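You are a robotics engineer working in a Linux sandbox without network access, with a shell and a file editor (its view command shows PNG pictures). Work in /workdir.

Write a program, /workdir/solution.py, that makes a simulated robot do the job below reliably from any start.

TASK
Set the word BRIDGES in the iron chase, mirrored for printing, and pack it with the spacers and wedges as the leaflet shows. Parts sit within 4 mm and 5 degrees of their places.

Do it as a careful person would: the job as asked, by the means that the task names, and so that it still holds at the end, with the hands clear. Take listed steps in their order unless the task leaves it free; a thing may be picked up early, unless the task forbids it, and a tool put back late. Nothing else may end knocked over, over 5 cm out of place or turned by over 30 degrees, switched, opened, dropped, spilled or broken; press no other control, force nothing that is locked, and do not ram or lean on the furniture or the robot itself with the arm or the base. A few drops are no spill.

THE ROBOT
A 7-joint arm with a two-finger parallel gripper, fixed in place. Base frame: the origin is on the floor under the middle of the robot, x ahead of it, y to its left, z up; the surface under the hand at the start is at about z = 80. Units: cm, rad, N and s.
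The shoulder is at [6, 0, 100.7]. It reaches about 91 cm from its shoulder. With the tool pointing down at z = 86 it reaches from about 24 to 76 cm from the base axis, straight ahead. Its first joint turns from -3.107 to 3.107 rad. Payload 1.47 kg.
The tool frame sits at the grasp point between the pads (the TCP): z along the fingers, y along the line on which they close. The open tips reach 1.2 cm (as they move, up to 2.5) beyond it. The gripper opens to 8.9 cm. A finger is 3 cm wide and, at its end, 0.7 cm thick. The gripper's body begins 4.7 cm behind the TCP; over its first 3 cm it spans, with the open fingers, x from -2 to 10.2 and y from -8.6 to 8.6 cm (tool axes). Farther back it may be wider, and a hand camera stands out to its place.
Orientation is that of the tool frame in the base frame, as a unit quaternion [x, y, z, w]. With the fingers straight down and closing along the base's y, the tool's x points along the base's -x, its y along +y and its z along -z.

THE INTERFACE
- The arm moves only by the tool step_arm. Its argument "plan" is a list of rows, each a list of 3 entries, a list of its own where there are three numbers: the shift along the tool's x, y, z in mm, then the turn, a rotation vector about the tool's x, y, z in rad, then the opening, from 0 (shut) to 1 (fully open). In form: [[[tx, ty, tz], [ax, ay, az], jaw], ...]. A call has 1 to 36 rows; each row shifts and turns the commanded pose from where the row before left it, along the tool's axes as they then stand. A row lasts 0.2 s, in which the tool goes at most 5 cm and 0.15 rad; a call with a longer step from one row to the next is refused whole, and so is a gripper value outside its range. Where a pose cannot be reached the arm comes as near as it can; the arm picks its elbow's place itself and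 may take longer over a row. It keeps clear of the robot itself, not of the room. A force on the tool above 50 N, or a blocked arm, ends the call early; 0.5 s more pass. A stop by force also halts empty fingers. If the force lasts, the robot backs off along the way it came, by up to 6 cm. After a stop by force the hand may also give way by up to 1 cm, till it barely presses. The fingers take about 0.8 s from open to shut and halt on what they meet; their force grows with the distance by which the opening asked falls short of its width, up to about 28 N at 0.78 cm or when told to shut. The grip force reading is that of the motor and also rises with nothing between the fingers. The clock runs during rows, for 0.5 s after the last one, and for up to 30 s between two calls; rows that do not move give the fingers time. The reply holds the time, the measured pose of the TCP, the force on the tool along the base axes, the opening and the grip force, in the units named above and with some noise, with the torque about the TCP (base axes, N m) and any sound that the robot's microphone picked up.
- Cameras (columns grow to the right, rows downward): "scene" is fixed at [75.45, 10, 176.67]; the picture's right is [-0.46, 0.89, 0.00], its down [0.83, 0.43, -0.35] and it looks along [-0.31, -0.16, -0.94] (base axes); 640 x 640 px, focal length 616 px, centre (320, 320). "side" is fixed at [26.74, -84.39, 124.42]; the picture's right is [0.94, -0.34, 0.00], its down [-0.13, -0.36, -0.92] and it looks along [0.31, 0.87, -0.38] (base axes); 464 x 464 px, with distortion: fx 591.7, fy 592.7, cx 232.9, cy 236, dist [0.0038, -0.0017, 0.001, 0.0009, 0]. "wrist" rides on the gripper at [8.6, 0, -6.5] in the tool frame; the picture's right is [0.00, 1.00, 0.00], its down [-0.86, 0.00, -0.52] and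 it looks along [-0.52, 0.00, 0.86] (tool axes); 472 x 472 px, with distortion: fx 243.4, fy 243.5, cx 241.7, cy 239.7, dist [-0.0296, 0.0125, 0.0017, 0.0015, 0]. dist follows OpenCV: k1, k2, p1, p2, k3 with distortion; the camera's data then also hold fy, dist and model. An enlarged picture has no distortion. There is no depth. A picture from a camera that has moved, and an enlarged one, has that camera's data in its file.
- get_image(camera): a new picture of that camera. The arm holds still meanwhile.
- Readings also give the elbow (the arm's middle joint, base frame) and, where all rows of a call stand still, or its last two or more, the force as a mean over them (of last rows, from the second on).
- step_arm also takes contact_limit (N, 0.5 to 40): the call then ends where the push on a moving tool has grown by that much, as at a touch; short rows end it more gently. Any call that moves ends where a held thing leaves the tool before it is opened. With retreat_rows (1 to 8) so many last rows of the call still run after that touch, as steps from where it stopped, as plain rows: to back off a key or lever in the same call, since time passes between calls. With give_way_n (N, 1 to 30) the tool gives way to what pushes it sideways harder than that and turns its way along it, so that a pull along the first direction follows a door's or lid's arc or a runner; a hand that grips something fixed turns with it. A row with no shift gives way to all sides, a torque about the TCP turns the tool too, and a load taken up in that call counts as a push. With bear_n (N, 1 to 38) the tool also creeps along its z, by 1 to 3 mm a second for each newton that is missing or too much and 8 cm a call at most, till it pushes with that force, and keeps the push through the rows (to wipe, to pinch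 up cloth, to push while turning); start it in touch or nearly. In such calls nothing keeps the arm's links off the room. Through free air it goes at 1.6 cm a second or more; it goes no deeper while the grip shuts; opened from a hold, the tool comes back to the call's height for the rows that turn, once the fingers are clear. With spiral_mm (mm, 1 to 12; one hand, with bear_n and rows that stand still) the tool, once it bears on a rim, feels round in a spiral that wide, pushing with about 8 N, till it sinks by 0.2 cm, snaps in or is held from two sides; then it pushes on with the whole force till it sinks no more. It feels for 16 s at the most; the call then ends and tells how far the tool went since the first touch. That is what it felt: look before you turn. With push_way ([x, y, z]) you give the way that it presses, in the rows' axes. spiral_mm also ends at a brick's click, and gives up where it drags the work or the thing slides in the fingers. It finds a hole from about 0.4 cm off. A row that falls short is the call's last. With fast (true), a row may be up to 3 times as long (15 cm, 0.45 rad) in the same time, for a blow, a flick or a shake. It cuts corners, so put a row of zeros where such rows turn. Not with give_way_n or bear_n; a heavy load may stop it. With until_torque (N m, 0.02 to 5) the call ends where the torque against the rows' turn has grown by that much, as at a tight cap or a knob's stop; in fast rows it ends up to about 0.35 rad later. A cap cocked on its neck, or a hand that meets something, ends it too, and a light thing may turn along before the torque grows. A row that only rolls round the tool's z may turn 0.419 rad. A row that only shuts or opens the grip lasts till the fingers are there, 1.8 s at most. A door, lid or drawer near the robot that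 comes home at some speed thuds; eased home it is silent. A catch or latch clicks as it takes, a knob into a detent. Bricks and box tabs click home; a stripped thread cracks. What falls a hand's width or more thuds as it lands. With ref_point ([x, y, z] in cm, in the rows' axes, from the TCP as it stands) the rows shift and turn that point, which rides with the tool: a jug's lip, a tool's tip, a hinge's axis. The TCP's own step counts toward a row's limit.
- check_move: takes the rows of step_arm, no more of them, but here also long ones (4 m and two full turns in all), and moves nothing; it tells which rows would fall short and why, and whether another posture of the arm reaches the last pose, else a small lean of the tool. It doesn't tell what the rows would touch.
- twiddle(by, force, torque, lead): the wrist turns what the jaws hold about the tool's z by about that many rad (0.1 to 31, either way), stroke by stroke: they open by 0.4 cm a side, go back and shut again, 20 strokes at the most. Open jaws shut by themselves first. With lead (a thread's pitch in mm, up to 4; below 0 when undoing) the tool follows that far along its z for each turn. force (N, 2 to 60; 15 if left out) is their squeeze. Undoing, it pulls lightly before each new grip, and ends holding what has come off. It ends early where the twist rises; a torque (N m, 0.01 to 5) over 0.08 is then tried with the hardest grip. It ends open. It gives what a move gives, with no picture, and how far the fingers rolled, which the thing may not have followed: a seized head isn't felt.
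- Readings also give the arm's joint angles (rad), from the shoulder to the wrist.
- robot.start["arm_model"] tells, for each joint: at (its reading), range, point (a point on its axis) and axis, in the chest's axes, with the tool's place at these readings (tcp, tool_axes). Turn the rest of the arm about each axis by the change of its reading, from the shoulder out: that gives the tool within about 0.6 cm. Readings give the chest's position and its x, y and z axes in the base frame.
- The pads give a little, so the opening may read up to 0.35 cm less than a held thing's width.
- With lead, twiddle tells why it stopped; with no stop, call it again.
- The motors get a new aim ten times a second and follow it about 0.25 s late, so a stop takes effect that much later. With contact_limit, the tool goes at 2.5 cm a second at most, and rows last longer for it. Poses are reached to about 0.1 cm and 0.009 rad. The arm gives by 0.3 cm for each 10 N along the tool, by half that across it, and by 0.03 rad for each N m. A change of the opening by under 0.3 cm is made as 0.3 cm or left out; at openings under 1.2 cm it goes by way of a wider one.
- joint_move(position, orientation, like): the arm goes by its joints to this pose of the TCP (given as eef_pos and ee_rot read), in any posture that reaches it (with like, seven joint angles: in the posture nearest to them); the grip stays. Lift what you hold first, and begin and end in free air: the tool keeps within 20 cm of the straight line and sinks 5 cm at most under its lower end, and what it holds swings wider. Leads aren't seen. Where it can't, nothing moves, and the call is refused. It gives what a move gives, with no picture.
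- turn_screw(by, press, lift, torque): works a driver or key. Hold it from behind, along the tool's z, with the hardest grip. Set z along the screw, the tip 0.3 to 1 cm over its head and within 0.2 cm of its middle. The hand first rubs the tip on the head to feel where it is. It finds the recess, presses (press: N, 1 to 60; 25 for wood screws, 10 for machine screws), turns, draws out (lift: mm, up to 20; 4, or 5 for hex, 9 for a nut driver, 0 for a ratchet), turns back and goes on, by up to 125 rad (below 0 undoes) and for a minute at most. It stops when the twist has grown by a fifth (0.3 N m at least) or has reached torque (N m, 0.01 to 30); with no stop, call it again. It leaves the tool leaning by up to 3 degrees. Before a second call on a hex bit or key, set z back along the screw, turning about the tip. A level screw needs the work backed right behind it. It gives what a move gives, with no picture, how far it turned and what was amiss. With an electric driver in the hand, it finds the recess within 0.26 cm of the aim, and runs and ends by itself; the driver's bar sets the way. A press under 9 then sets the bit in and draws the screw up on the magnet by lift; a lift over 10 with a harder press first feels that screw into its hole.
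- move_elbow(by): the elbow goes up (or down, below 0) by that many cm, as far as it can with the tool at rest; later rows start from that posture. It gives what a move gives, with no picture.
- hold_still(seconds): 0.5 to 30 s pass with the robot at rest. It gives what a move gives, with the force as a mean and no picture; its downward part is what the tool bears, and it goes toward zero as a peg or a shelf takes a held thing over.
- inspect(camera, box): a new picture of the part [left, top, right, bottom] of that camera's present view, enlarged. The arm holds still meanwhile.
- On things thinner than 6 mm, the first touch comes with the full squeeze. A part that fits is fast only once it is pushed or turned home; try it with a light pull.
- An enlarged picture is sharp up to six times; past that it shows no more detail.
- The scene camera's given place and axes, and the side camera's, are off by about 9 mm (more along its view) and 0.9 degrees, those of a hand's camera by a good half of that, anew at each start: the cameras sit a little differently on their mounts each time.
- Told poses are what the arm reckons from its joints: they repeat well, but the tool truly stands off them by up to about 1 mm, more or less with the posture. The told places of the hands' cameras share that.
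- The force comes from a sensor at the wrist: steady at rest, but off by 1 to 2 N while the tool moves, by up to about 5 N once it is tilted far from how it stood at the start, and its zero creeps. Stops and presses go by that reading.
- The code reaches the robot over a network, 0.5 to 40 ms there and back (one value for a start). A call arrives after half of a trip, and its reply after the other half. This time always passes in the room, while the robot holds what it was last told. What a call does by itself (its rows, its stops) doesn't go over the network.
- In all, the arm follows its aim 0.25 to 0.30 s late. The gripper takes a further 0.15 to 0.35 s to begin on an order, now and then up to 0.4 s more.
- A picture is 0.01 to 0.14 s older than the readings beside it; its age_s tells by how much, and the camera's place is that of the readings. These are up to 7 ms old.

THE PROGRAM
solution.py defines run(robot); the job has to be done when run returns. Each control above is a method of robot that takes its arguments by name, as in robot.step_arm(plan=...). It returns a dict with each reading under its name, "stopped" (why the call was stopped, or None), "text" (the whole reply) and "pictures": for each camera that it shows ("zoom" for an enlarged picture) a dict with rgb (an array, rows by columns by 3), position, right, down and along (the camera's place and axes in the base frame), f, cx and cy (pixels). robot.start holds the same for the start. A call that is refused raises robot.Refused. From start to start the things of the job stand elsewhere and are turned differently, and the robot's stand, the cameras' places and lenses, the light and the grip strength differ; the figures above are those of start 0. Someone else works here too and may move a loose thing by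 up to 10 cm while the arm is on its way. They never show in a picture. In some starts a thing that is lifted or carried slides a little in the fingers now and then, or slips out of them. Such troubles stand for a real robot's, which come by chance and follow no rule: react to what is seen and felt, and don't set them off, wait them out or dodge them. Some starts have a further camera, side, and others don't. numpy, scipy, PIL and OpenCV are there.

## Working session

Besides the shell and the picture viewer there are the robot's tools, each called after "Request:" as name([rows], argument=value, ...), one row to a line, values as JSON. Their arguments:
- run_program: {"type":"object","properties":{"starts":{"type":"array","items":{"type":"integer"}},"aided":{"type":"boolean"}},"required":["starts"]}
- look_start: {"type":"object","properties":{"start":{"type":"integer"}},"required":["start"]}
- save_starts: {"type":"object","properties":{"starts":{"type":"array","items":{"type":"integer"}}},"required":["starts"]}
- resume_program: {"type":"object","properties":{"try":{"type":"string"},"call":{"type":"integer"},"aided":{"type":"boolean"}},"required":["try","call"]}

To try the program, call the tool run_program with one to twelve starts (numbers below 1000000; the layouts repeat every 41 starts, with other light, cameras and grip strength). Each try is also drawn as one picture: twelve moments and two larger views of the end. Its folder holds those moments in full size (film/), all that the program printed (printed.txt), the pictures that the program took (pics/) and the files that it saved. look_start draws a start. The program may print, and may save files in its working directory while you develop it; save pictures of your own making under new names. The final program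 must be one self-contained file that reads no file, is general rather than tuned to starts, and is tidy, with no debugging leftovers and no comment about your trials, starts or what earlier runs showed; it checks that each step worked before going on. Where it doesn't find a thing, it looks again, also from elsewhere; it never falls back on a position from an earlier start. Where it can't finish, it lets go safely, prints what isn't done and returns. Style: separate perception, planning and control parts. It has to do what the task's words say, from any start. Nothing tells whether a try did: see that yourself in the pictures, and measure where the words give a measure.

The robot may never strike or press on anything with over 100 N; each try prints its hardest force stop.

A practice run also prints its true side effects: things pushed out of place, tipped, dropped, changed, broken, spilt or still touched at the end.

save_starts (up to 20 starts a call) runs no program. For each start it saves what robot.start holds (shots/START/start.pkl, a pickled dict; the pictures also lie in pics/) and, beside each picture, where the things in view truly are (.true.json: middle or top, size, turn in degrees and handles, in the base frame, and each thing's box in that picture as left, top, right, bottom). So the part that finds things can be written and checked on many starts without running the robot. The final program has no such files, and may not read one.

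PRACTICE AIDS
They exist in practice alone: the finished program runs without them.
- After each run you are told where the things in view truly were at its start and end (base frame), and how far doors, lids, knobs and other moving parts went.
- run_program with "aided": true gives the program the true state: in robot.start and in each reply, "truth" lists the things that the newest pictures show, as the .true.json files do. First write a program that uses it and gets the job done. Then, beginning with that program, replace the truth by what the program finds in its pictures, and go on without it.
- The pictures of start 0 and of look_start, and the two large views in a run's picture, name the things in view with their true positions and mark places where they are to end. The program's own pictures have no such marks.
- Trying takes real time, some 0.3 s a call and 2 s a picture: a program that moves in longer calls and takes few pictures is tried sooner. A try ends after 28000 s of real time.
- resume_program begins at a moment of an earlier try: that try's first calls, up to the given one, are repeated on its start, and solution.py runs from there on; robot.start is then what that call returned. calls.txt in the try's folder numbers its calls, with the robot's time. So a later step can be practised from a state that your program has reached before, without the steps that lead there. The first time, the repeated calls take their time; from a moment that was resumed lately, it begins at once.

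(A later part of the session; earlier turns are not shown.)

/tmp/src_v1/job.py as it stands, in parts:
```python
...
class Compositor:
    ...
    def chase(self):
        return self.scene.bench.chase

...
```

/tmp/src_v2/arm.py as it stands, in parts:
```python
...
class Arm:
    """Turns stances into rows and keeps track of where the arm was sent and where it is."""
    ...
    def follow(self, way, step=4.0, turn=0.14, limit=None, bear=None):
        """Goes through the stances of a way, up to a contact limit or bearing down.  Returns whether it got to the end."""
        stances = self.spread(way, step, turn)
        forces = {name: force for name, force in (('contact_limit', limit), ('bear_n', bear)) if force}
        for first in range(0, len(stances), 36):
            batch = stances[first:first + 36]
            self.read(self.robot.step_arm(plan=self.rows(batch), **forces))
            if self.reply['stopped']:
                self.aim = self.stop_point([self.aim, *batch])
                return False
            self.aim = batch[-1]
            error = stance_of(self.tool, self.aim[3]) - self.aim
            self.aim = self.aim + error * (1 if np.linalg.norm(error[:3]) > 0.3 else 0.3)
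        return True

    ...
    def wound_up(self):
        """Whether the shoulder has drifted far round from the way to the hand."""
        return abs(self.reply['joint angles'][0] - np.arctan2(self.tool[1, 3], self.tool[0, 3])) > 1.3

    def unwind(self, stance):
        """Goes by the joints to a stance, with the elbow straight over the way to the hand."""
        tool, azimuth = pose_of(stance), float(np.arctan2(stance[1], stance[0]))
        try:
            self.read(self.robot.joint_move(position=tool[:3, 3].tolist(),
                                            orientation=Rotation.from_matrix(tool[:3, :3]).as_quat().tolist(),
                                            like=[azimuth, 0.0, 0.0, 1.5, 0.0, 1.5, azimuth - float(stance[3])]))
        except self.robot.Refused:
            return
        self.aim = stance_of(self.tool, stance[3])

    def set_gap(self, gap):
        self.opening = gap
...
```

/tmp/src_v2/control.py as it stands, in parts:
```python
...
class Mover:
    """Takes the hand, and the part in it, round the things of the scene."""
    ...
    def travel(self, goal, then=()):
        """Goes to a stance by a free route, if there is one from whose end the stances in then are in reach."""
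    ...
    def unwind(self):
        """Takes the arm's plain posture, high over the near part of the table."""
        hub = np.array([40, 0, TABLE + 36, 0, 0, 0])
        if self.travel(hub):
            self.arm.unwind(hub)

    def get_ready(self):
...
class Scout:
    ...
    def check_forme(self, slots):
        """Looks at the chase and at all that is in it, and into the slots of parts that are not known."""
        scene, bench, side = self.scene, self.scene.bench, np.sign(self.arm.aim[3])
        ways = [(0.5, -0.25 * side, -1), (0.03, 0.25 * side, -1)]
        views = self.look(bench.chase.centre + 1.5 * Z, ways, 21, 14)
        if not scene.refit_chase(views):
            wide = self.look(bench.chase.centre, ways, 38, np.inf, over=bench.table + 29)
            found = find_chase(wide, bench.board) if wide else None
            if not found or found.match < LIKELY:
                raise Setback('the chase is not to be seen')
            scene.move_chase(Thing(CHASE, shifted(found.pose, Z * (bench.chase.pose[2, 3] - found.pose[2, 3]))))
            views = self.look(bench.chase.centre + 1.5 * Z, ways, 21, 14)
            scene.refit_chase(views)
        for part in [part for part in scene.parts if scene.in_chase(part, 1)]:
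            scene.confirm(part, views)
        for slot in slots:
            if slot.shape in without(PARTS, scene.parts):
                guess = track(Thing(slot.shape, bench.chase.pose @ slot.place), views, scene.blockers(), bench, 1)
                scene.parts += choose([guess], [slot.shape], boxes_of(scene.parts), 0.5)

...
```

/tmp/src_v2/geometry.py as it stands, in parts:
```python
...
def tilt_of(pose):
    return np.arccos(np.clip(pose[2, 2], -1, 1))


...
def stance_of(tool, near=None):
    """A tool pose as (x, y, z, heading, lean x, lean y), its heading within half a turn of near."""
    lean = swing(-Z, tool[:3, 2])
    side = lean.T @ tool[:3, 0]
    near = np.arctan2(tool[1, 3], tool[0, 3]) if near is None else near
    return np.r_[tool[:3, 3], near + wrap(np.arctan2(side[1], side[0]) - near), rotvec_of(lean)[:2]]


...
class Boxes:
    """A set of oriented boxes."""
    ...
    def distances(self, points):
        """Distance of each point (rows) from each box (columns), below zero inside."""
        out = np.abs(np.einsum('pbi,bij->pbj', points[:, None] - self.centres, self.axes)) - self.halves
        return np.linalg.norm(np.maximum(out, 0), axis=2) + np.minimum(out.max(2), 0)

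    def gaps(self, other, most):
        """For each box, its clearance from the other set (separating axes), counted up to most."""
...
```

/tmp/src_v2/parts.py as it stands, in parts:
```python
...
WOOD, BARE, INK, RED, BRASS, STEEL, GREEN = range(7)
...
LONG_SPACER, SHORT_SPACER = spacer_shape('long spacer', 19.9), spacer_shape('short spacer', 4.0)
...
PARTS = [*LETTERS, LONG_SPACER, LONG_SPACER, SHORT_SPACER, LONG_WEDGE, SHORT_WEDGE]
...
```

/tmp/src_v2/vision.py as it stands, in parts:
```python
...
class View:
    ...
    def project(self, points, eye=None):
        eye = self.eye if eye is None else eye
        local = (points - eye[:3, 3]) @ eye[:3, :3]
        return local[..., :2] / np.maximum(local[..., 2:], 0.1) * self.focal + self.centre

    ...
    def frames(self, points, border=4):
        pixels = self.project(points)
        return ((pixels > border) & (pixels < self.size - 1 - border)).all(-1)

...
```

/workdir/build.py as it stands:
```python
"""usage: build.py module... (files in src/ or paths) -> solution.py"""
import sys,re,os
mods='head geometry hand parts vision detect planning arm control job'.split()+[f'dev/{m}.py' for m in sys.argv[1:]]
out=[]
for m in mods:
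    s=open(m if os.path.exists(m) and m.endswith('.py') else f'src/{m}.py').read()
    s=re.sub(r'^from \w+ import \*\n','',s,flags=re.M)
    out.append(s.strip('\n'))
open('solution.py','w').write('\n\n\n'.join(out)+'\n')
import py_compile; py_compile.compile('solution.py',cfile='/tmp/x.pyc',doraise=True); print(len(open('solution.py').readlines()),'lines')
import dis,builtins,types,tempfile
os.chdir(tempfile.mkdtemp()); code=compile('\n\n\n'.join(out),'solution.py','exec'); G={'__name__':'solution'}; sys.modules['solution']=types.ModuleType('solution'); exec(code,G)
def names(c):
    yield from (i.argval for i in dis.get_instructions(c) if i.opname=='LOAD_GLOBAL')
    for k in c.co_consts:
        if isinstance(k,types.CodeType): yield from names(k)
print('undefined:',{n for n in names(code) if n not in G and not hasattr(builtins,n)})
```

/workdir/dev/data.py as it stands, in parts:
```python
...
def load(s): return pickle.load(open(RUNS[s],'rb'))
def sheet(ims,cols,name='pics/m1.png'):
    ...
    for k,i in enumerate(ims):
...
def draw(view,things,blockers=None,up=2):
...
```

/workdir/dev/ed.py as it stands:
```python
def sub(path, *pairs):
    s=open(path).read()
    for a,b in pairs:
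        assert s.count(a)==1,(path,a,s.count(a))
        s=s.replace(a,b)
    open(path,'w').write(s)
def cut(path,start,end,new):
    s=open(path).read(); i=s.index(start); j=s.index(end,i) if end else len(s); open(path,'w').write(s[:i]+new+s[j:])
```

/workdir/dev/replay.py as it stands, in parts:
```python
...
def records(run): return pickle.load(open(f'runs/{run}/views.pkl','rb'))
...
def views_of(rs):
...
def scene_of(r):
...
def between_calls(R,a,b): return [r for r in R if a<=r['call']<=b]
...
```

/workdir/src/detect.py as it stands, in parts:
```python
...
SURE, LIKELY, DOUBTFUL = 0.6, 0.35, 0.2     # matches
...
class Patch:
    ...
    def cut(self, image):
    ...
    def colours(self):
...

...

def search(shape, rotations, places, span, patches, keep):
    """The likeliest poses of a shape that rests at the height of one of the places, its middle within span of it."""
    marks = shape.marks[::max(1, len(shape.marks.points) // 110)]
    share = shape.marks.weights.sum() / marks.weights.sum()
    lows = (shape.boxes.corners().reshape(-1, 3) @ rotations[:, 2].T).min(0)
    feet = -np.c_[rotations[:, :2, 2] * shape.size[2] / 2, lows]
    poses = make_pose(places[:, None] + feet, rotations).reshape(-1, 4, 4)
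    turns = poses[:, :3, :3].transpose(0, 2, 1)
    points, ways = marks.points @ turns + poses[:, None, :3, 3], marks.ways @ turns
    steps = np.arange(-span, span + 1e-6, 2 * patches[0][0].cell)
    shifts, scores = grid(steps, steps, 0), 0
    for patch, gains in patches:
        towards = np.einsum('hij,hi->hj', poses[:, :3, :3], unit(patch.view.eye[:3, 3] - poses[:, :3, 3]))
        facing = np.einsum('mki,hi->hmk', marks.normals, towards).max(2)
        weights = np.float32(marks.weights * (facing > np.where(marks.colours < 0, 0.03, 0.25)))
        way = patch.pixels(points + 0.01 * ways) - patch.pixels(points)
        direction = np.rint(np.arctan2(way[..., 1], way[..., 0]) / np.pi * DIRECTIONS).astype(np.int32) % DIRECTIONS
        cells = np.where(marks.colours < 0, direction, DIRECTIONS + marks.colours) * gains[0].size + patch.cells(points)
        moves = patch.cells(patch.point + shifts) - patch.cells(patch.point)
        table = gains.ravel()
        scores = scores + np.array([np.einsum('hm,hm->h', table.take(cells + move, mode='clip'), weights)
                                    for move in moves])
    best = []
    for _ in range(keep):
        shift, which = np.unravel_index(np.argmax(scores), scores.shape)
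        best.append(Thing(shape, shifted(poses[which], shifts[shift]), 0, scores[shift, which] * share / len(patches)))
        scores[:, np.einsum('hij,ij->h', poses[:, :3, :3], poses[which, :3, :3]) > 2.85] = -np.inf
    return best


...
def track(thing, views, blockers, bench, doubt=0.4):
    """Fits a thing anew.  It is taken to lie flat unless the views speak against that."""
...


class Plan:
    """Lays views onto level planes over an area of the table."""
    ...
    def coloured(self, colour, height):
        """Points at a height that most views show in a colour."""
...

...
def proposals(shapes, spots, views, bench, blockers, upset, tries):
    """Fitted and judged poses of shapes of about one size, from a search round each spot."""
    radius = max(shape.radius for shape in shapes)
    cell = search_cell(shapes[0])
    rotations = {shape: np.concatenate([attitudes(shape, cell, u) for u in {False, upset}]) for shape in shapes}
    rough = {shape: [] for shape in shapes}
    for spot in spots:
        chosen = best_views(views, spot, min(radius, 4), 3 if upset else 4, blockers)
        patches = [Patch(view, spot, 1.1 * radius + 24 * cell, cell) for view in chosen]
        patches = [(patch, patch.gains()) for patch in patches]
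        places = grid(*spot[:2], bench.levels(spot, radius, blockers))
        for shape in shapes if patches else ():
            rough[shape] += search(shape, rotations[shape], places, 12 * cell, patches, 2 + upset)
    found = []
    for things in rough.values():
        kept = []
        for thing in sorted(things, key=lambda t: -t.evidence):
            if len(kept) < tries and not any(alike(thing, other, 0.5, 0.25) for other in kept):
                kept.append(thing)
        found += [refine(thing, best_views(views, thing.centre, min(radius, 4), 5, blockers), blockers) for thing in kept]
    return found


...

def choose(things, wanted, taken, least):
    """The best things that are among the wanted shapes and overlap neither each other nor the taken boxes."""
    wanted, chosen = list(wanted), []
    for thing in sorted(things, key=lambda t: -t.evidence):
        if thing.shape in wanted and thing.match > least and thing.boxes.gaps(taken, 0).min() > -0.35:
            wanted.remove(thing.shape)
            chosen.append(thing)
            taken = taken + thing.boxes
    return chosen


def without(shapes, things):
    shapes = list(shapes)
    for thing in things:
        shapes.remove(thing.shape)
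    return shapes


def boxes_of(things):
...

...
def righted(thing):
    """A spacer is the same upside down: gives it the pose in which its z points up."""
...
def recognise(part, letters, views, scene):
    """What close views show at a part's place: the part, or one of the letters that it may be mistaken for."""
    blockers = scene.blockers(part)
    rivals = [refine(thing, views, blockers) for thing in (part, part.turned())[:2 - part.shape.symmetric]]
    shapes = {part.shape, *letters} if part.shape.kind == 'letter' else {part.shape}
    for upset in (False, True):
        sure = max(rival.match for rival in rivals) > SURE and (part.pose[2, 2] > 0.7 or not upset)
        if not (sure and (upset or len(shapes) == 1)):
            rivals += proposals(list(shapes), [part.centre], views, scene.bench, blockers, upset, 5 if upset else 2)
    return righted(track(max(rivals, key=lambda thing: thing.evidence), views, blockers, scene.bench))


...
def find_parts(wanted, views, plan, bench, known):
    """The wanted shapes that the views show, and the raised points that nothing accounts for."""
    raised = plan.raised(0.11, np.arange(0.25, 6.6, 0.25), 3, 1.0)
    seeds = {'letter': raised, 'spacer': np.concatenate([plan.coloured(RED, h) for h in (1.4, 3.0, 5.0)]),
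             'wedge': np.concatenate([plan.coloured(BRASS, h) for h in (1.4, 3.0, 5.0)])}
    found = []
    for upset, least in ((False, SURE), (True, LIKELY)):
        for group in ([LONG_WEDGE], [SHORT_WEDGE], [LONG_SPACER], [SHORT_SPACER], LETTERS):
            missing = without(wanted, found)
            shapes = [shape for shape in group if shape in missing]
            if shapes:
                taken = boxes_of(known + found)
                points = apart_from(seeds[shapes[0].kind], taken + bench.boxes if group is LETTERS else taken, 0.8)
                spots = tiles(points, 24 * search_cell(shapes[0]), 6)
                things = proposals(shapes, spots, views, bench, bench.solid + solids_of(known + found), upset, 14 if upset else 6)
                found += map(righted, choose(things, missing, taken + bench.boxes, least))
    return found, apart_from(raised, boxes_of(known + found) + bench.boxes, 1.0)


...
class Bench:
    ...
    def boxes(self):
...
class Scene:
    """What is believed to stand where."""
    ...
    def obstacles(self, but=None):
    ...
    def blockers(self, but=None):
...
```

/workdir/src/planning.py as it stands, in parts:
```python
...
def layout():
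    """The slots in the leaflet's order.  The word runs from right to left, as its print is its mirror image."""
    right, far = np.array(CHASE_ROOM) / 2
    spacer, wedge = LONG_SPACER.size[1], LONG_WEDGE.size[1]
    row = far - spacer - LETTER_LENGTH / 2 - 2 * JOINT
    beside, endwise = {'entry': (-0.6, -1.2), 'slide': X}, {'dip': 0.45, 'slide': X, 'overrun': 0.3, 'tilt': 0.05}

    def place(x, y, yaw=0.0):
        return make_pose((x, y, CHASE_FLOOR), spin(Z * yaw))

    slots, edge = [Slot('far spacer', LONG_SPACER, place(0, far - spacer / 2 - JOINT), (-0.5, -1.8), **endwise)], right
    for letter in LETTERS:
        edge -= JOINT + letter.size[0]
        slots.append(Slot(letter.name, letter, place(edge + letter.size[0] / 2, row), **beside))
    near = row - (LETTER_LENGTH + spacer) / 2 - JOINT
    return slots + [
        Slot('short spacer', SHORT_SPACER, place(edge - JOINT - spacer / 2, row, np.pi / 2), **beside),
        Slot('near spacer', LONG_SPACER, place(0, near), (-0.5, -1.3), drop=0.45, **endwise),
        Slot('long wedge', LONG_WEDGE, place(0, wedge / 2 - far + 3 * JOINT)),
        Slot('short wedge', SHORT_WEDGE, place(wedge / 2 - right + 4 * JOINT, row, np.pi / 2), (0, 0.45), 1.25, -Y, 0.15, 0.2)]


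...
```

```bash
cd /workdir && cat > dev/u3.py <<'E'
from replay import *
R=records('015_start9')
rs=between_calls(R,38,101); rs=[r for r in rs if r['radius']!=np.inf]
print(rs[0]['truth']['short spacer'], rs[-1]['truth']['short spacer'])
V=views_of(rs); s=scene_of(rs[-1]); P=np.array(rs[-1]['truth']['short spacer'][0]['centre'])
print(s.bench.chase.centre, [stance_of(r['tool'])[:3] for r in rs])
ims=[cut(v,draw(v,[]),P,8,300) for v in V if v.frames(P)]
ims+=[cv2.resize(v.rgb,(300,300)) for v in V if v.frames(P)]
sheet(ims,len(ims)//2)
E
python3 dev/u3.py
```

```text
[{'name': 'short spacer', 'centre': [47.7, -33.4, 80.6], 'size': [4.0, 1.3, 1.6], 'yaw': -95.0, 'tilt': 90, 'foot_top_z': [80.0, 81.3]}] [{'name': 'short spacer', 'centre': [47.7, -33.4, 80.6], 'size': [4.0, 1.3, 1.6], 'yaw': -95.0, 'tilt': 90, 'foot_top_z': [80.0, 81.3]}]
[62.27  0.95 82.17] [array([ 40.88,  41.04, 112.66]), array([ 56.51,  41.  , 114.43]), array([ 64.89,  38.09, 112.83]), array([ 65.62,  24.08, 114.69]), array([ 54.84,  24.99, 112.54]), array([ 40.81,  24.97, 112.61]), array([ 40.83,   8.98, 112.64]), array([ 54.85,   8.97, 112.54]), array([ 54.9 ,  -6.99, 112.58]), array([ 40.85,  -6.95, 112.59]), array([ 40.85, -23.04, 112.65]), array([ 54.88, -23.  , 112.63]), array([ 65.69, -22.12, 114.73]), array([ 63.01, -36.09, 113.65]), array([ 54.91, -38.98, 112.59]), array([ 40.85, -38.96, 112.59])]
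```

View /workdir/pics/m1.png

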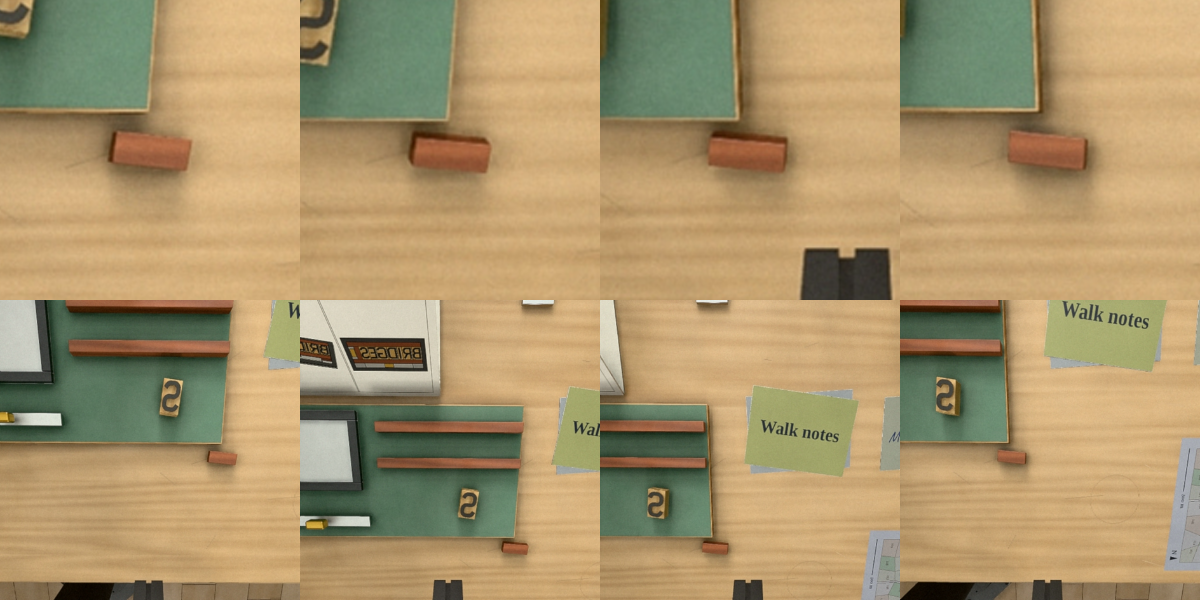

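```bash
cd /workdir && cat > dev/u4.py <<'E'
from replay import *
import detect
R=records('015_start9')
rs=between_calls(R,38,101); rs=[r for r in rs if r['radius']!=np.inf]
V=views_of(rs); s=scene_of(rs[-1]); P=np.array(rs[-1]['truth']['short spacer'][0]['centre'])
plan=Plan(V,s.bench.chase.centre,np.array((14,40))+.3*38,s.bench.table,s.bench.leaflet.solid)
for h in (.7,1.4,3,5):
    p=plan.coloured(RED,h); print(h,len(p),(np.linalg.norm(p[:,:2]-P[:2],axis=1)<4).sum())
for v in V:
    if v.frames(P):
        u=v.project(P+[0,0,.6]).astype(int); c=v.rgb[u[1]-2:u[1]+3,u[0]-2:u[0]+3].mean((0,1))/v.lens.white+6; print(c,np.log(c[0]/c[1]),np.log(c[1]/c[2]),v.colours()[RED][u[1],u[0]])
op=detect.proposals
def pr(shapes,spots,*a):
    r=op(shapes,spots,*a)
    if SHORT_SPACER in shapes:
        print('spots',len(spots),spots[np.linalg.norm(spots[:,:2]-P[:2],axis=1)<5]); [print('  ',t.centre,round(np.degrees(tilt_of(t.pose))),round(t.match,2),round(t.evidence,1)) for t in r]
    return r
detect.proposals=pr
f,l=find_parts(PARTS,V,plan,s.bench,[])
print([t.shape.name for t in f])
E
python3 dev/u4.py
```

```text
0.7 2134 183
1.4 2228 176
3 2129 104
5 1847 30
[177.16 108.82  77.87] 0.4873968 0.334632 1.0
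[170.93 102.9   69.75] 0.50750494 0.38891345 1.0
[164.83  98.04  65.66] 0.51947165 0.40087444 1.0
[169.23 104.74  75.11] 0.47974706 0.3326011 1.0
spots 39 [[ 48.   -36.    81.66]
 [ 48.   -33.6   82.47]
 [ 48.   -31.2   82.08]]
   [ 60.87 -14.8   82.37] 1 0.7 7.5
   [ 65.63 -30.59  82.29] 4 0.0 2.4
   [ 60.89 -30.67  82.38] 1 0.66 7.2
   [ 65.57 -14.83  82.39] 2 0.63 4.7
   [ 65.57 -23.74  82.19] 3 0.0 1.4
   [ 60.9  -24.67  82.36] 1 0.63 6.2
spots 39 [[ 48.   -36.    81.66]
 [ 48.   -33.6   82.47]
 [ 48.   -31.2   82.08]]
   [ 65.66 -30.26  81.58] 29 0.0 1.3
   [ 65.61 -23.2   81.63] 29 0.17 0.8
   [ 65.62 -24.97  81.58] 30 0.18 1.0
   [ 65.63 -22.58  81.58] 29 0.0 1.1
   [ 65.62 -27.43  81.6 ] 30 0.15 1.1
   [ 65.57 -30.27  81.62] 29 0.15 1.1
   [ 65.62 -27.41  81.59] 30 0.04 1.0
   [ 65.61 -24.95  81.53] 31 0.0 0.7
   [ 65.58 -30.5   81.71] 27 0.35 1.9
   [ 60.87 -14.8   82.37] 179 0.7 7.5
   [ 65.54 -27.55  81.64] 29 0.14 1.0
   [ 60.87 -14.8   82.37] 179 0.7 7.5
   [ 60.89 -30.67  82.39] 1 0.66 7.4
   [ 65.54 -25.65  81.61] 30 0.18 1.1
['long wedge', 'short wedge', 'long spacer', 'long spacer', 'letter G', 'letter B', 'letter S', 'letter E', 'letter R', 'letter I', 'letter D']
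```

```bash
cd /workdir && python3 - <<'E'
import sys; sys.path.insert(0,'dev')
from ed import *
sub('src/detect.py',
('def search(shape, rotations, places, span, patches, keep):','def search(shape, rotations, places, span, patches, keep, blockers=Boxes()):'),
('''    best = []
    for _ in range(keep):
''','''    middles, which = np.unique(np.round(poses[:, :3, 3] + poses[:, :3, 2] * shape.size[2] / 2, 1), axis=0, return_inverse=True)
    depths = blockers.distances((shifts[:, None] + middles).reshape(-1, 3)).min(1, initial=1).reshape(len(shifts), -1)
    scores[depths[:, which.ravel()] < 0.2] = -np.inf
    best = []
    for _ in range(keep):
'''),
('search(shape, rotations[shape], places, 12 * cell, patches, 2 + upset)','search(shape, rotations[shape], places, 12 * cell, patches, 2 + upset, blockers)'),
('''    """The best things that are among the wanted shapes and overlap neither each other nor the taken boxes."""''',
 '''    """The best things that are among the wanted shapes and rest on the taken boxes or each other, without overlap."""'''),
('''        if thing.shape in wanted and thing.match > least and thing.boxes.gaps(taken, 0).min() > -0.35:
''','''        gap = thing.boxes.gaps(taken, 1).min()
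        if thing.shape in wanted and gap > -0.35 and thing.match > (least if gap < 0.45 else SURE):
'''),
('''    return righted(track(max(rivals, key=lambda thing: thing.evidence), views, blockers, scene.bench))''',
'''    best = max(rivals, key=lambda thing: thing.evidence)
    return righted(track(best, views, blockers, scene.bench))'''))
sub('src/detect.py',('''    best = max(rivals, key=lambda thing: thing.evidence)
    return righted(track(best, views, blockers, scene.bench))''','''    return righted(track(max(rivals, key=lambda thing: thing.evidence), views, blockers, scene.bench))'''))
sub('src/control.py',('choose([guess], [slot.shape], boxes_of(scene.parts), 0.5)','choose([guess], [slot.shape], scene.obstacles(), 0.5)'))
E
python3 dev/u4.py | tail -26; grep -n -E 'CHAOS|SETBACK|roll_over|drag|FORME' runs/015_start5/trace.txt | cut -c1-230 | head -50
```

```text
 [ 48.   -33.6   82.47]
 [ 48.   -31.2   82.08]]
   [ 47.68 -33.36  80.52] 8 0.51 4.9
   [ 65.49 -15.21  83.99] 5 0.44 3.9
   [ 65.51 -20.19  84.15] 7 0.43 2.8
   [ 65.49 -17.94  83.94] 5 0.45 3.9
   [ 60.92 -22.45  83.98] 3 0.44 3.4
   [ 65.52 -30.24  84.04] 8 0.38 2.9
spots 39 [[ 48.   -36.    81.66]
 [ 48.   -33.6   82.47]
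 [ 48.   -31.2   82.08]]
   [ 47.66 -33.34  80.74] 88 0.75 8.8
   [ 65.47 -20.59  84.34] 30 0.35 2.1
   [ 47.66 -33.34  80.75] 92 0.75 8.8
   [ 65.52 -27.79  84.05] 33 0.36 2.5
   [ 65.48 -15.12  84.28] 16 0.48 3.8
   [ 65.53 -30.26  84.38] 14 0.36 2.7
   [ 47.64 -33.32  81.12] 12 0.5 4.6
   [ 65.48 -18.05  84.27] 23 0.4 3.2
   [ 65.44 -15.19  84.54] 32 0.4 3.2
   [ 65.51 -20.75  84.32] 38 0.42 2.8
   [ 65.47 -19.82  84.5 ] 27 0.39 2.9
   [ 65.47 -20.04  84.63] 22 0.41 3.0
   [ 65.46 -18.17  84.42] 24 0.37 2.7
   [ 65.51 -25.28  84.21] 27 0.36 2.1
['long wedge', 'short wedge', 'long spacer', 'long spacer', 'letter G', 'letter B', 'letter S', 'letter E', 'letter R', 'letter I', 'short spacer', 'letter D']
37: 141   167   FORME far spacer -0.02,0.04
51: 158   192    CHAOS drop letter B [47.04 16.19 88.2  -1.28 -0.   -0.  ]
52: 161   195    SETBACK the letter B slipped out
102: 252   310   FORME far spacer -0.02,0.05 | B -0.03,0.02
121: 290   369   FORME far spacer -0.03,0.04 | B -0.01,0.02 | R -0.01,0.03
155: 350   453   FORME far spacer -0.00,0.03 | B 0.00,0.02 m0.64 | R 0.00,0.02 | I -0.07,-0.06
174: 387   506   FORME far spacer -0.02,0.03 | B 0.01,0.02 m0.62 | R 0.01,0.02 | I 0.04,-0.07 | D 0.06,0.04
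193: 425   558   FORME far spacer -0.01,0.02 | B 0.00,0.02 m0.65 | R 0.01,0.01 | I 0.05,-0.07 | D 0.07,0.03 | G 0.04,0.03
212: 463   608   FORME far spacer -0.01,0.03 | B -0.01,0.02 m0.64 | R -0.00,0.02 | I 0.04,-0.06 | D 0.07,0.04 | G 0.07,0.03 | E 0.04,0.03
231: 500   663   FORME far spacer -0.01,0.02 | B 0.02,0.03 | R 0.02,0.02 | I 0.05,-0.06 | D 0.09,0.04 | G 0.09,0.04 | E 0.08,0.03 | S 0.10,0.05
239: 516   687   CHAOS drop short spacer [ 45.5  -30.21  90.79   1.81  -0.     0.  ]
240: 519   690   SETBACK the short spacer slipped out
286: 599   789   FORME far spacer -0.01,0.01 | B -0.02,0.02 | R -0.00,0.02 | I 0.04,-0.06 | D 0.06,0.03 | G 0.07,0.03 | E 0.09,0.01 | S 0.09,0.03 | short spacer 0.05,-1.14 NOT
303: 616   817    CHAOS drop short wedge [50.39  6.73 90.1  -0.26 -0.   -0.  ]
304: 619   820    SETBACK the short wedge slipped out
322: 653   847   FORME far spacer -0.00,0.02 | B -0.02,0.03 | R -0.01,0.02 | I 0.03,-0.06 | D 0.07,0.05 | G 0.08,0.04 | E 0.10,0.03 | S 0.10,0.04 | short spacer 0.06,-1.12 NOT
337: 670   873    CHAOS drop short spacer [47.02  4.06 89.12 -1.57 -1.05 -0.  ]
338: 673   876    SETBACK the short spacer slipped out
356: 707   909   FORME far spacer -0.02,0.03 | B -0.00,0.03 | R 0.01,0.01 | I 0.06,-0.07 | D 0.08,0.03 | G 0.06,0.04 | E 0.07,0.03 | S 0.09,0.04
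404: 787  1032   FORME far spacer -0.01,0.01 | B -0.01,0.02 | R 0.01,0.02 | I 0.04,-0.07 | D 0.07,0.04 | G 0.07,0.03 | E 0.08,0.02 | S 0.08,0.04 | short spacer 0.03,-1.12 NOT
433: 828  1089   SETBACK there is no way to the place of the short spacer
460: 873  1138   FORME far spacer -0.02,0.03 | B 0.01,0.03 | R 0.02,0.02 | I 0.04,-0.06 | D 0.07,0.04 | G 0.07,0.04 | E 0.06,0.03 | S 0.07,0.04 | short spacer 0.09,-1.19 NOT
486: 912  1177   FORME far spacer -0.01,0.03 | B 0.01,0.02 | R 0.02,0.02 | I 0.06,-0.06 | D 0.08,0.04 | G 0.08,0.04 | E 0.08,0.03 | S 0.09,0.04 | short spacer 0.09,-1.14 NOT
525: 973  1260   FORME far spacer -0.02,0.02 | B -0.01,0.03 | R 0.00,0.03 | I 0.04,-0.06 | D 0.07,0.04 | G 0.07,0.04 | E 0.08,0.02 | S 0.07,0.00 | short spacer 0.05,-1.20 NOT
542:1003  1294   FORME far spacer -0.01,0.03 | B -0.01,0.03 | R -0.00,0.03 | I 0.04,-0.06 | D 0.06,0.04 | G 0.07,0.03 | E 0.06,0.02 | S 0.09,-0.00 | short spacer 0.14,-1.15 NOT
```

```bash
cd /workdir && python3 - <<'E'
import sys; sys.path.insert(0,'dev')
from ed import *
cut('src/detect.py','def choose(','def without(','''def choose(things, wanted, known, bench, least):
    """The best things among the wanted shapes that overlap nothing.  One that is not on the bench has to be sure."""
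    wanted, chosen = list(wanted), []
    for thing in sorted(things, key=lambda t: -t.evidence):
        overlaps = thing.boxes.gaps(bench.boxes + boxes_of(known + chosen), 0).min() < -0.35
        rests = thing.boxes.gaps(bench.boxes, 1).min() < 0.45
        if thing.shape in wanted and not overlaps and thing.match > (least if rests else SURE):
            wanted.remove(thing.shape)
            chosen.append(thing)
    return chosen


''')
sub('src/detect.py',('choose(things, missing, taken + bench.boxes, least)','choose(things, missing, known + found, bench, least)'))
sub('src/control.py',('choose([guess], [slot.shape], scene.obstacles(), 0.5)','choose([guess], [slot.shape], scene.parts, bench, 0.5)'))
E
dev/ctx.sh 015_start5 161 215 | grep -v ' > '; echo ....; dev/ctx.sh 015_start5 519 600 | grep -v ' > '; echo ...;  dev/ctx.sh 015_start5 707 873 | grep -v ' > '
```

```text
 161 195 SETBACK the letter B slipped out
 161 195 recover
 162 196 survey
 192 224 joint_move [-0. -0.4 0. 1.9 0. 1.7 0. ]
 192 224 advance letter B letter B
 192 224 examine letter B
 198 230 letter B [46.79 15.94 82.64] yaw -170 tilt 0 m0.80/28 true-off [-0.01 -0.06 -0.06] yaw -170.0 tilt 0 2 views
 198 230 pick letter B
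 198 230 False
 198 230 set_aside letter B letter B
 198 230 pick letter B
 198 230 False
 198 230 pick letter B
 206 244 gap 2.59 open 3.8 stance [46.79 15.96 87.94 -1.39 0. -0. ] q [-0.8 0. 1.2 2.3 -0. 0.8 1.8]
 206 244 put_down
 207 244 held [-0. 0. -0.03] [ 0. -0.2 0. ] letter B [46.8 15.97 85.66] yaw -170 tilt 0 m0.82/21 true-off [-0. -0.03 -0.04] yaw -170.0 tilt 0
 214 257 advance letter B letter B
 214 257 examine letter B
....
 519 690 SETBACK the short spacer slipped out
 519 690 recover
 520 692 survey
 547 711 short spacer [ 47.12 -30.78 82.08] yaw -126 tilt 89 m0.77/11 true-off [-0.08 0.02 -0.02] yaw -126.0 tilt 90
 547 711 advance short spacer short spacer
 547 711 examine short spacer
 553 723 short spacer [ 47.13 -30.78 82.14] yaw 54 tilt 90 m0.81/12 true-off [-0.07 0.02 0.04] yaw -126.0 tilt 90 2 views
 553 723 pick short spacer
 553 723 False
 553 723 set_aside short spacer short spacer
 553 723 pick short spacer
 553 723 False
 553 723 pick short spacer
 561 738 gap 4.01 open 5.2 stance [ 45.78 -29.83 87.46 -0.63 -0.62 -0.85] q [-1.1 0.4 0.5 2.7 0.1 -1. -0.2]
 561 738 put_down
 562 738 held [0. 0. 0.01] [ 0. 0. -0.] short spacer [ 47.11 -30.82 85.12] yaw 54 tilt 90 m0.83/8 true-off [-0.09 0.08 0.02] yaw -126.0 tilt 90
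 569 754 advance short spacer short spacer
 569 754 examine short spacer
 575 760 short spacer [ 47.13 -28.76 82.27] yaw -180 tilt 0 m0.88/12 true-off [-0.07 0.04 -0.03] yaw 0.0 tilt 0 2 views
 575 760 pick short spacer
 583 768 gap 4.01 open 5.2 stance [ 47.12 -27.66 87.97 1.57 0. -0. ] q [-0.4 0.2 -0.2 2.1 0. 0.9 -2.2]
 583 768 set_in short spacer
 586 772 held [-0. -0. 0.01] [ 0. -0. -0.] short spacer [56.82 -0.76 85.68] yaw 0 tilt 0 m0.77/7 true-off [-0.08 0.04 -0.02] yaw 0.0 tilt 0
 586 772 chase True [0.05 0.06] 0.1 m0.74
 593 784 snug short spacer short spacer
 593 784 check_forme
 599 789 chase True [-0.04 -0.03] -0.2 m0.90
 599 789 FORME far spacer -0.01,0.01 | B -0.02,0.02 | R -0.00,0.02 | I 0.04,-0.06 | D 0.06,0.03 | G 0.07,0.03 | E 0.09,0.01 | S 0.09,0.03 | short spacer 0.05,-1.14 NOT
 599 789 advance short spacer short spacer
 599 789 examine short spacer
...
 707 909 chase True [-0.01 -0.03] -0.0 m0.86
 707 909 FORME far spacer -0.02,0.03 | B -0.00,0.03 | R 0.01,0.01 | I 0.06,-0.07 | D 0.08,0.03 | G 0.06,0.04 | E 0.07,0.03 | S 0.09,0.04
 710 918 joint_move [ 0. -0.4 0. 1.9 0. 1.7 0. ]
 710 918 advance short spacer short spacer
 710 918 examine short spacer
 716 924 short spacer [50.48 4.16 82.14] yaw -122 tilt 90 m0.83/11 true-off [-0.02 -0.04 0.04] yaw -122.0 tilt 90 2 views
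 716 924 pick short spacer
 716 924 False
 716 924 set_aside short spacer short spacer
 716 924 pick short spacer
 716 924 False
 716 924 pick short spacer
 724 937 gap 1.61 open 2.2 stance [50.65 4.51 87.62 1.02 -0.11 0.07] q [-0.4 0.1 0.6 2.2 -0.2 1. -0.7]
 724 937 put_down
 725 937 held [0. 0. 0.01] [-0. 0.2 -0. ] short spacer [50.44 4.25 85.15] yaw -121 tilt 90 m0.84/5 true-off [-0.06 -0.05 -0.05] yaw -121.0 tilt 90
 732 949 advance short spacer short spacer
 732 949 examine short spacer
 738 956 short spacer [47.02 15.88 82.13] yaw -0 tilt 90 m0.82/12 true-off [ 0.02 -0.02 0.03] yaw -180.0 tilt 90 2 views
 738 956 pick short spacer
 738 956 False
 738 956 set_aside short spacer short spacer
 738 956 pick short spacer
 738 956 False
 738 956 pick short spacer
 746 971 gap 4.01 open 5.2 stance [47.04 17.51 87.45 -1.57 -1.05 0. ] q [-1.5 -1.1 1.9 1.8 0.1 1.5 2. ]
 746 971 put_down
 747 971 held [0.02 0. 0.01] [-0. 0.1 0. ] short spacer [47.06 15.86 85.16] yaw 0 tilt 90 m0.84/8 true-off [ 0.06 -0.04 -0.04] yaw -180.0 tilt 90
 757 991 joint_move [-0. -0.4 0. 1.9 0. 1.7 0. ]
 757 991 advance short spacer short spacer
 757 991 examine short spacer
 763 998 short spacer [47.22 15.52 82.28] yaw 30 tilt 0 m0.88/12 true-off [ 0.02 -0.08 -0.02] yaw -150.0 tilt 180 2 views
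 763 998 pick short spacer
 771 1012 gap 4.01 open 5.2 stance [46.64 16.48 87.89 2.1 0. 0. ] q [-0. 0. 0.4 2.3 -0. 0.8 -1.7]
 771 1012 set_in short spacer
 774 1015 held [0. 0. 0.05] [-0. -0. 0.] short spacer [56.8 -0.86 85.58] yaw 0 tilt 0 m0.75/7 true-off [-0.1 -0.06 -0.12] yaw 180.0 tilt 180
 774 1015 chase True [0.07 0.06] 0.1 m0.73
 781 1028 snug short spacer short spacer
 781 1028 check_forme
 787 1032 chase True [-0.05 -0. ] -0.1 m0.90
 787 1032 FORME far spacer -0.01,0.01 | B -0.01,0.02 | R 0.01,0.02 | I 0.04,-0.07 | D 0.07,0.04 | G 0.07,0.03 | E 0.08,0.02 | S 0.08,0.04 | short spacer 0.03,-1.12 NOT
 787 1032 advance short spacer short spacer
 787 1032 examine short spacer
 793 1039 short spacer [56.9 -1.41 82.64] yaw -0 tilt 0 m0.84/9 true-off [-0.1 -0.01 -0.06] yaw 180.0 tilt 180 2 views
 793 1039 snug short spacer short spacer
 793 1039 pick short spacer
 793 1039 False
 793 1039 set_aside short spacer short spacer
 793 1039 pick short spacer
 793 1039 False
 793 1039 pick short spacer
 801 1054 gap 1.27 open 2.5 stance [53.79 -1.42 88.42 -0.01 -0.01 -1.05] q [-0.8 0.3 0.8 2.8 0.1 -1. -0.3]
 801 1054 put_down
 802 1054 held [0.01 0. 0. ] [-0. 0.1 0. ] short spacer [56.97 -1.47 85.66] yaw -0 tilt 0 m0.47/2 true-off [-0.03 0.03 -0.04] yaw -180.0 tilt 180
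 809 1068 advance short spacer short spacer
 809 1068 examine short spacer
 817 1075 short spacer [47.09 0.85 82.24] yaw -89 tilt 0 m0.80/12 true-off [-0.01 -0.05 -0.06] yaw 91.0 tilt 180 2 views
 817 1075 pick short spacer
 825 1089 gap 4.01 open 5.2 stance [48.17 0.9 87.94 0.02 -0. 0. ] q [ 2.3 -1.1 -1.6 1.8 2.1 -1.4 -2.2]
 825 1089 set_in short spacer
 828 1089 SETBACK there is no way to the place of the short spacer
 828 1089 recover
 829 1091 put_down
 830 1091 held [-0.01 -0. -0.02] [ 0. -0.1 0. ] short spacer [47.06 0.88 88.23] yaw -89 tilt 0 m0.79/7 true-off [-0.04 -0.02 -0.07] yaw 91.0 tilt 180
 843 1100 advance short spacer short spacer
 843 1100 examine short spacer
 849 1106 short spacer [47.09 0.85 82.3 ] yaw -90 tilt 0 m0.74/12 true-off [-0.01 -0.05 0. ] yaw 90.0 tilt 180 2 views
 849 1106 pick short spacer
 857 1116 gap 4.01 open 5.2 stance [45.99 0.87 87.98 -0. 0. -0. ] q [ 2.2 -0.8 -1.8 1.9 2.3 -1.2 -2.3]
 857 1116 set_in short spacer
 860 1120 held [-0. -0. 0.02] [-0. -0.2 -0. ] short spacer [56.84 -0.8 85.59] yaw 0 tilt 0 m0.83/9 true-off [-0.06 0. -0.01] yaw 0.0 tilt 180
 860 1120 chase True [ 0.02 -0.03] 0.1 m0.90
 867 1133 snug short spacer short spacer
 867 1133 check_forme
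 873 1138 chase True [-0.02 -0.03] -0.0 m0.88
 873 1138 FORME far spacer -0.02,0.03 | B 0.01,0.03 | R 0.02,0.02 | I 0.04,-0.06 | D 0.07,0.04 | G 0.07,0.04 | E 0.06,0.03 | S 0.07,0.04 | short spacer 0.09,-1.19 NOT
```

```bash
cd /workdir && sed -n '800,846p' runs/015_start5/calls.txt | cut -c1-200; grep -c joint_move runs/015_*/calls.txt; grep -c joint_move runs/015_*/trace.txt; grep -h joint_move runs/015_start5/trace.txt | tail -8; grep -h 'q \[' runs/015_start5/trace.txt | tail -8
```

```text
800 1052.6 s step_arm
801 1054.0 s step_arm
802 1054.0 s inspect
803 1054.1 s check_move
804 1060.2 s step_arm
805 1062.5 s step_arm
806 1065.2 s step_arm
807 1065.9 s step_arm
808 1067.0 s step_arm
809 1068.3 s step_arm
810 1068.4 s check_move
811 1068.4 s check_move
812 1068.4 s check_move
813 1072.3 s step_arm
814 1072.3 s inspect
815 1072.4 s check_move
816 1075.4 s step_arm
817 1075.4 s inspect
818 1075.6 s check_move
819 1080.5 s step_arm
820 1081.8 s step_arm
821 1081.8 s inspect
822 1083.0 s step_arm
823 1086.1 s step_arm
824 1087.9 s step_arm
825 1089.2 s step_arm
826 1089.2 s check_move
827 1089.3 s check_move
828 1089.3 s check_move
829 1090.6 s step_arm
830 1090.6 s inspect
831 1090.7 s check_move
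832 1091.8 s step_arm
833 1094.2 s step_arm
834 1097.0 s step_arm
835 1097.7 s step_arm
836 1098.9 s step_arm
837 1100.2 s step_arm
838 1100.2 s check_move
839 1100.2 s check_move
840 1100.2 s check_move
841 1100.2 s check_move
842 1100.2 s check_move
843 1100.2 s check_move
844 1100.3 s check_move
845 1103.0 s step_arm
846 1103.0 s inspect
runs/015_start1/calls.txt:5
runs/015_start3/calls.txt:4
runs/015_start4/calls.txt:2
runs/015_start5/calls.txt:5
runs/015_start8/calls.txt:2
runs/015_start9/calls.txt:5
runs/015_start1/trace.txt:5
runs/015_start3/trace.txt:4
runs/015_start4/trace.txt:2
runs/015_start5/trace.txt:5
runs/015_start8/trace.txt:2
runs/015_start9/trace.txt:5
   4     9 joint_move [-0.  -0.4  0.   1.9  0.   1.7 -0. ]
 192   224 joint_move [-0.  -0.4  0.   1.9  0.   1.7  0. ]
 710   918 joint_move [ 0.  -0.4  0.   1.9  0.   1.7  0. ]
 757   991 joint_move [-0.  -0.4  0.   1.9  0.   1.7  0. ]
 943  1222 joint_move [-0.  -0.4 -0.   1.9  0.   1.7 -0. ]
 801  1054    gap 1.27 open 2.5 stance [53.79 -1.42 88.42 -0.01 -0.01 -1.05] q [-0.8  0.3  0.8  2.8  0.1 -1.  -0.3]
 825  1089   gap 4.01 open 5.2 stance [48.17  0.9  87.94  0.02 -0.    0.  ] q [ 2.3 -1.1 -1.6  1.8  2.1 -1.4 -2.2]
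 857  1116   gap 4.01 open 5.2 stance [45.99  0.87 87.98 -0.    0.   -0.  ] q [ 2.2 -0.8 -1.8  1.9  2.3 -1.2 -2.3]
 896  1158   gap 4.01 open 4.6 stance [56.87 -0.5  88.34 -1.57 -0.    0.  ] q [ 2.7 -0.9 -2.2  1.3  2.4 -1.3 -1.1]
 932  1198    gap 1.32 open 2.5 stance [53.81 -1.52 88.42 -0.01 -0.   -1.05] q [ 2.2 -0.4 -2.1  2.8  0.2 -1.  -0.4]
 957  1239   gap 4.01 open 5.2 stance [48.19  0.94 87.97  0.01 -0.    0.  ] q [-0.3 -0.   0.3  2.4  0.   0.8 -0. ]
 987  1276   gap 4.01 open 4.6 stance [56.83 -0.36 88.35  1.57  0.   -0.  ] q [-0.2  0.2  0.2  2.  -0.1  0.9 -1.5]
1017  1315    gap 1.27 open 2.5 stance [53.75 -1.54 88.35  0.    0.   -1.05] q [-0.4  0.3  0.4  2.8  0.  -1.  -0.1]
```

```bash
cd /workdir; python3 - <<'E'
import pickle,glob
f=sorted(glob.glob('shots/*/start.pkl'))[0]
s=pickle.load(open(f,'rb')); print(s['arm_model'])
E
```

```text
{'at': [1.47602, -0.60057, -0.8868, 1.79385, -0.46077, 1.73713, -2.53788], 'range': [[-3.05433, 3.05433], [-2.02458, 2.05949], [-3.05433, 3.05433], [-0.05236, 3.15905], [-3.05433, 3.05433], [-1.65806, 3.10669], [-3.05433, 3.05433]], 'point': [[6.0, 0.0, 0.0], [6.0, 0.0, 0.0], [4.43, -16.48, 24.17], [8.74, -14.14, 26.05], [37.57, 1.52, 38.57], [37.57, 1.52, 38.57], [43.84, 5.82, 28.87]], 'axis': [[0.0, 0.0, 1.0], [-0.9955, 0.0946, 0.0], [-0.0535, -0.5626, 0.825], [-0.5685, 0.6964, 0.438], [0.8124, 0.5591, 0.1657], [-0.5668, 0.8238, -0.0005], [0.0005, -0.0004, -1.0]], 'slides': [False, False, False, False, False, False, False], 'tcp': [43.84, 5.81, 13.89], 'tool_axes': [[-1.0, 0.001, -0.0005], [0.001, 1.0, -0.0004], [0.0005, -0.0004, -1.0]]}
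```

```bash
cd /workdir && python3 - <<'E'
import sys; sys.path.insert(0,'dev')
from ed import *
sub('src/control.py',('''        if self.travel(hub):
            self.arm.unwind(hub)
''','''        for lean, heading in itertools.product((0, 0.5, 1), (0, self.arm.aim[3])):
            if self.travel(hub + [0, 0, 0, heading, 0, -lean]) and self.arm.unwind(hub):
                return
'''))
sub('src/arm.py',('''        """Whether the shoulder has drifted far round from the way to the hand."""
        return abs(self.reply['joint angles'][0] - np.arctan2(self.tool[1, 3], self.tool[0, 3])) > 1.3
''','''        """Whether the shoulder has drifted far round from the way to the hand, or the wrist has flipped over."""
        joints = self.reply['joint angles']
        return abs(joints[0] - np.arctan2(self.tool[1, 3], self.tool[0, 3])) > 1.3 or joints[5] < 0
'''),
('''"""Goes by the joints to a stance, with the elbow straight over the way to the hand."""''','''"""Goes by the joints to a stance, with the elbow straight over the way to the hand.  Returns whether it could."""'''),
('''            return
        self.aim = stance_of(self.tool, stance[3])
''','''            return False
        self.aim = stance_of(self.tool, stance[3])
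        return True
'''))
E
cat > dev/x1.py <<'E'
from job import *
def run(robot):
    arm=Arm(robot); m=Mover(arm,Scene()); print(arm.aim.round(2),arm.reply['joint angles'])
    ot,ou=m.travel,arm.unwind
    def t(g,then=()):
        r=ot(g,then); print('travel',g.round(2),r,arm.reply['joint angles']); return r
    def u(g):
        r=ou(g); print('unwind',r,arm.reply['joint angles'],arm.reply['t']); return r
    m.travel,arm.unwind=t,u
    m.unwind()
E
python3 build.py x1
```

```text
2130 lines
undefined: set()
```

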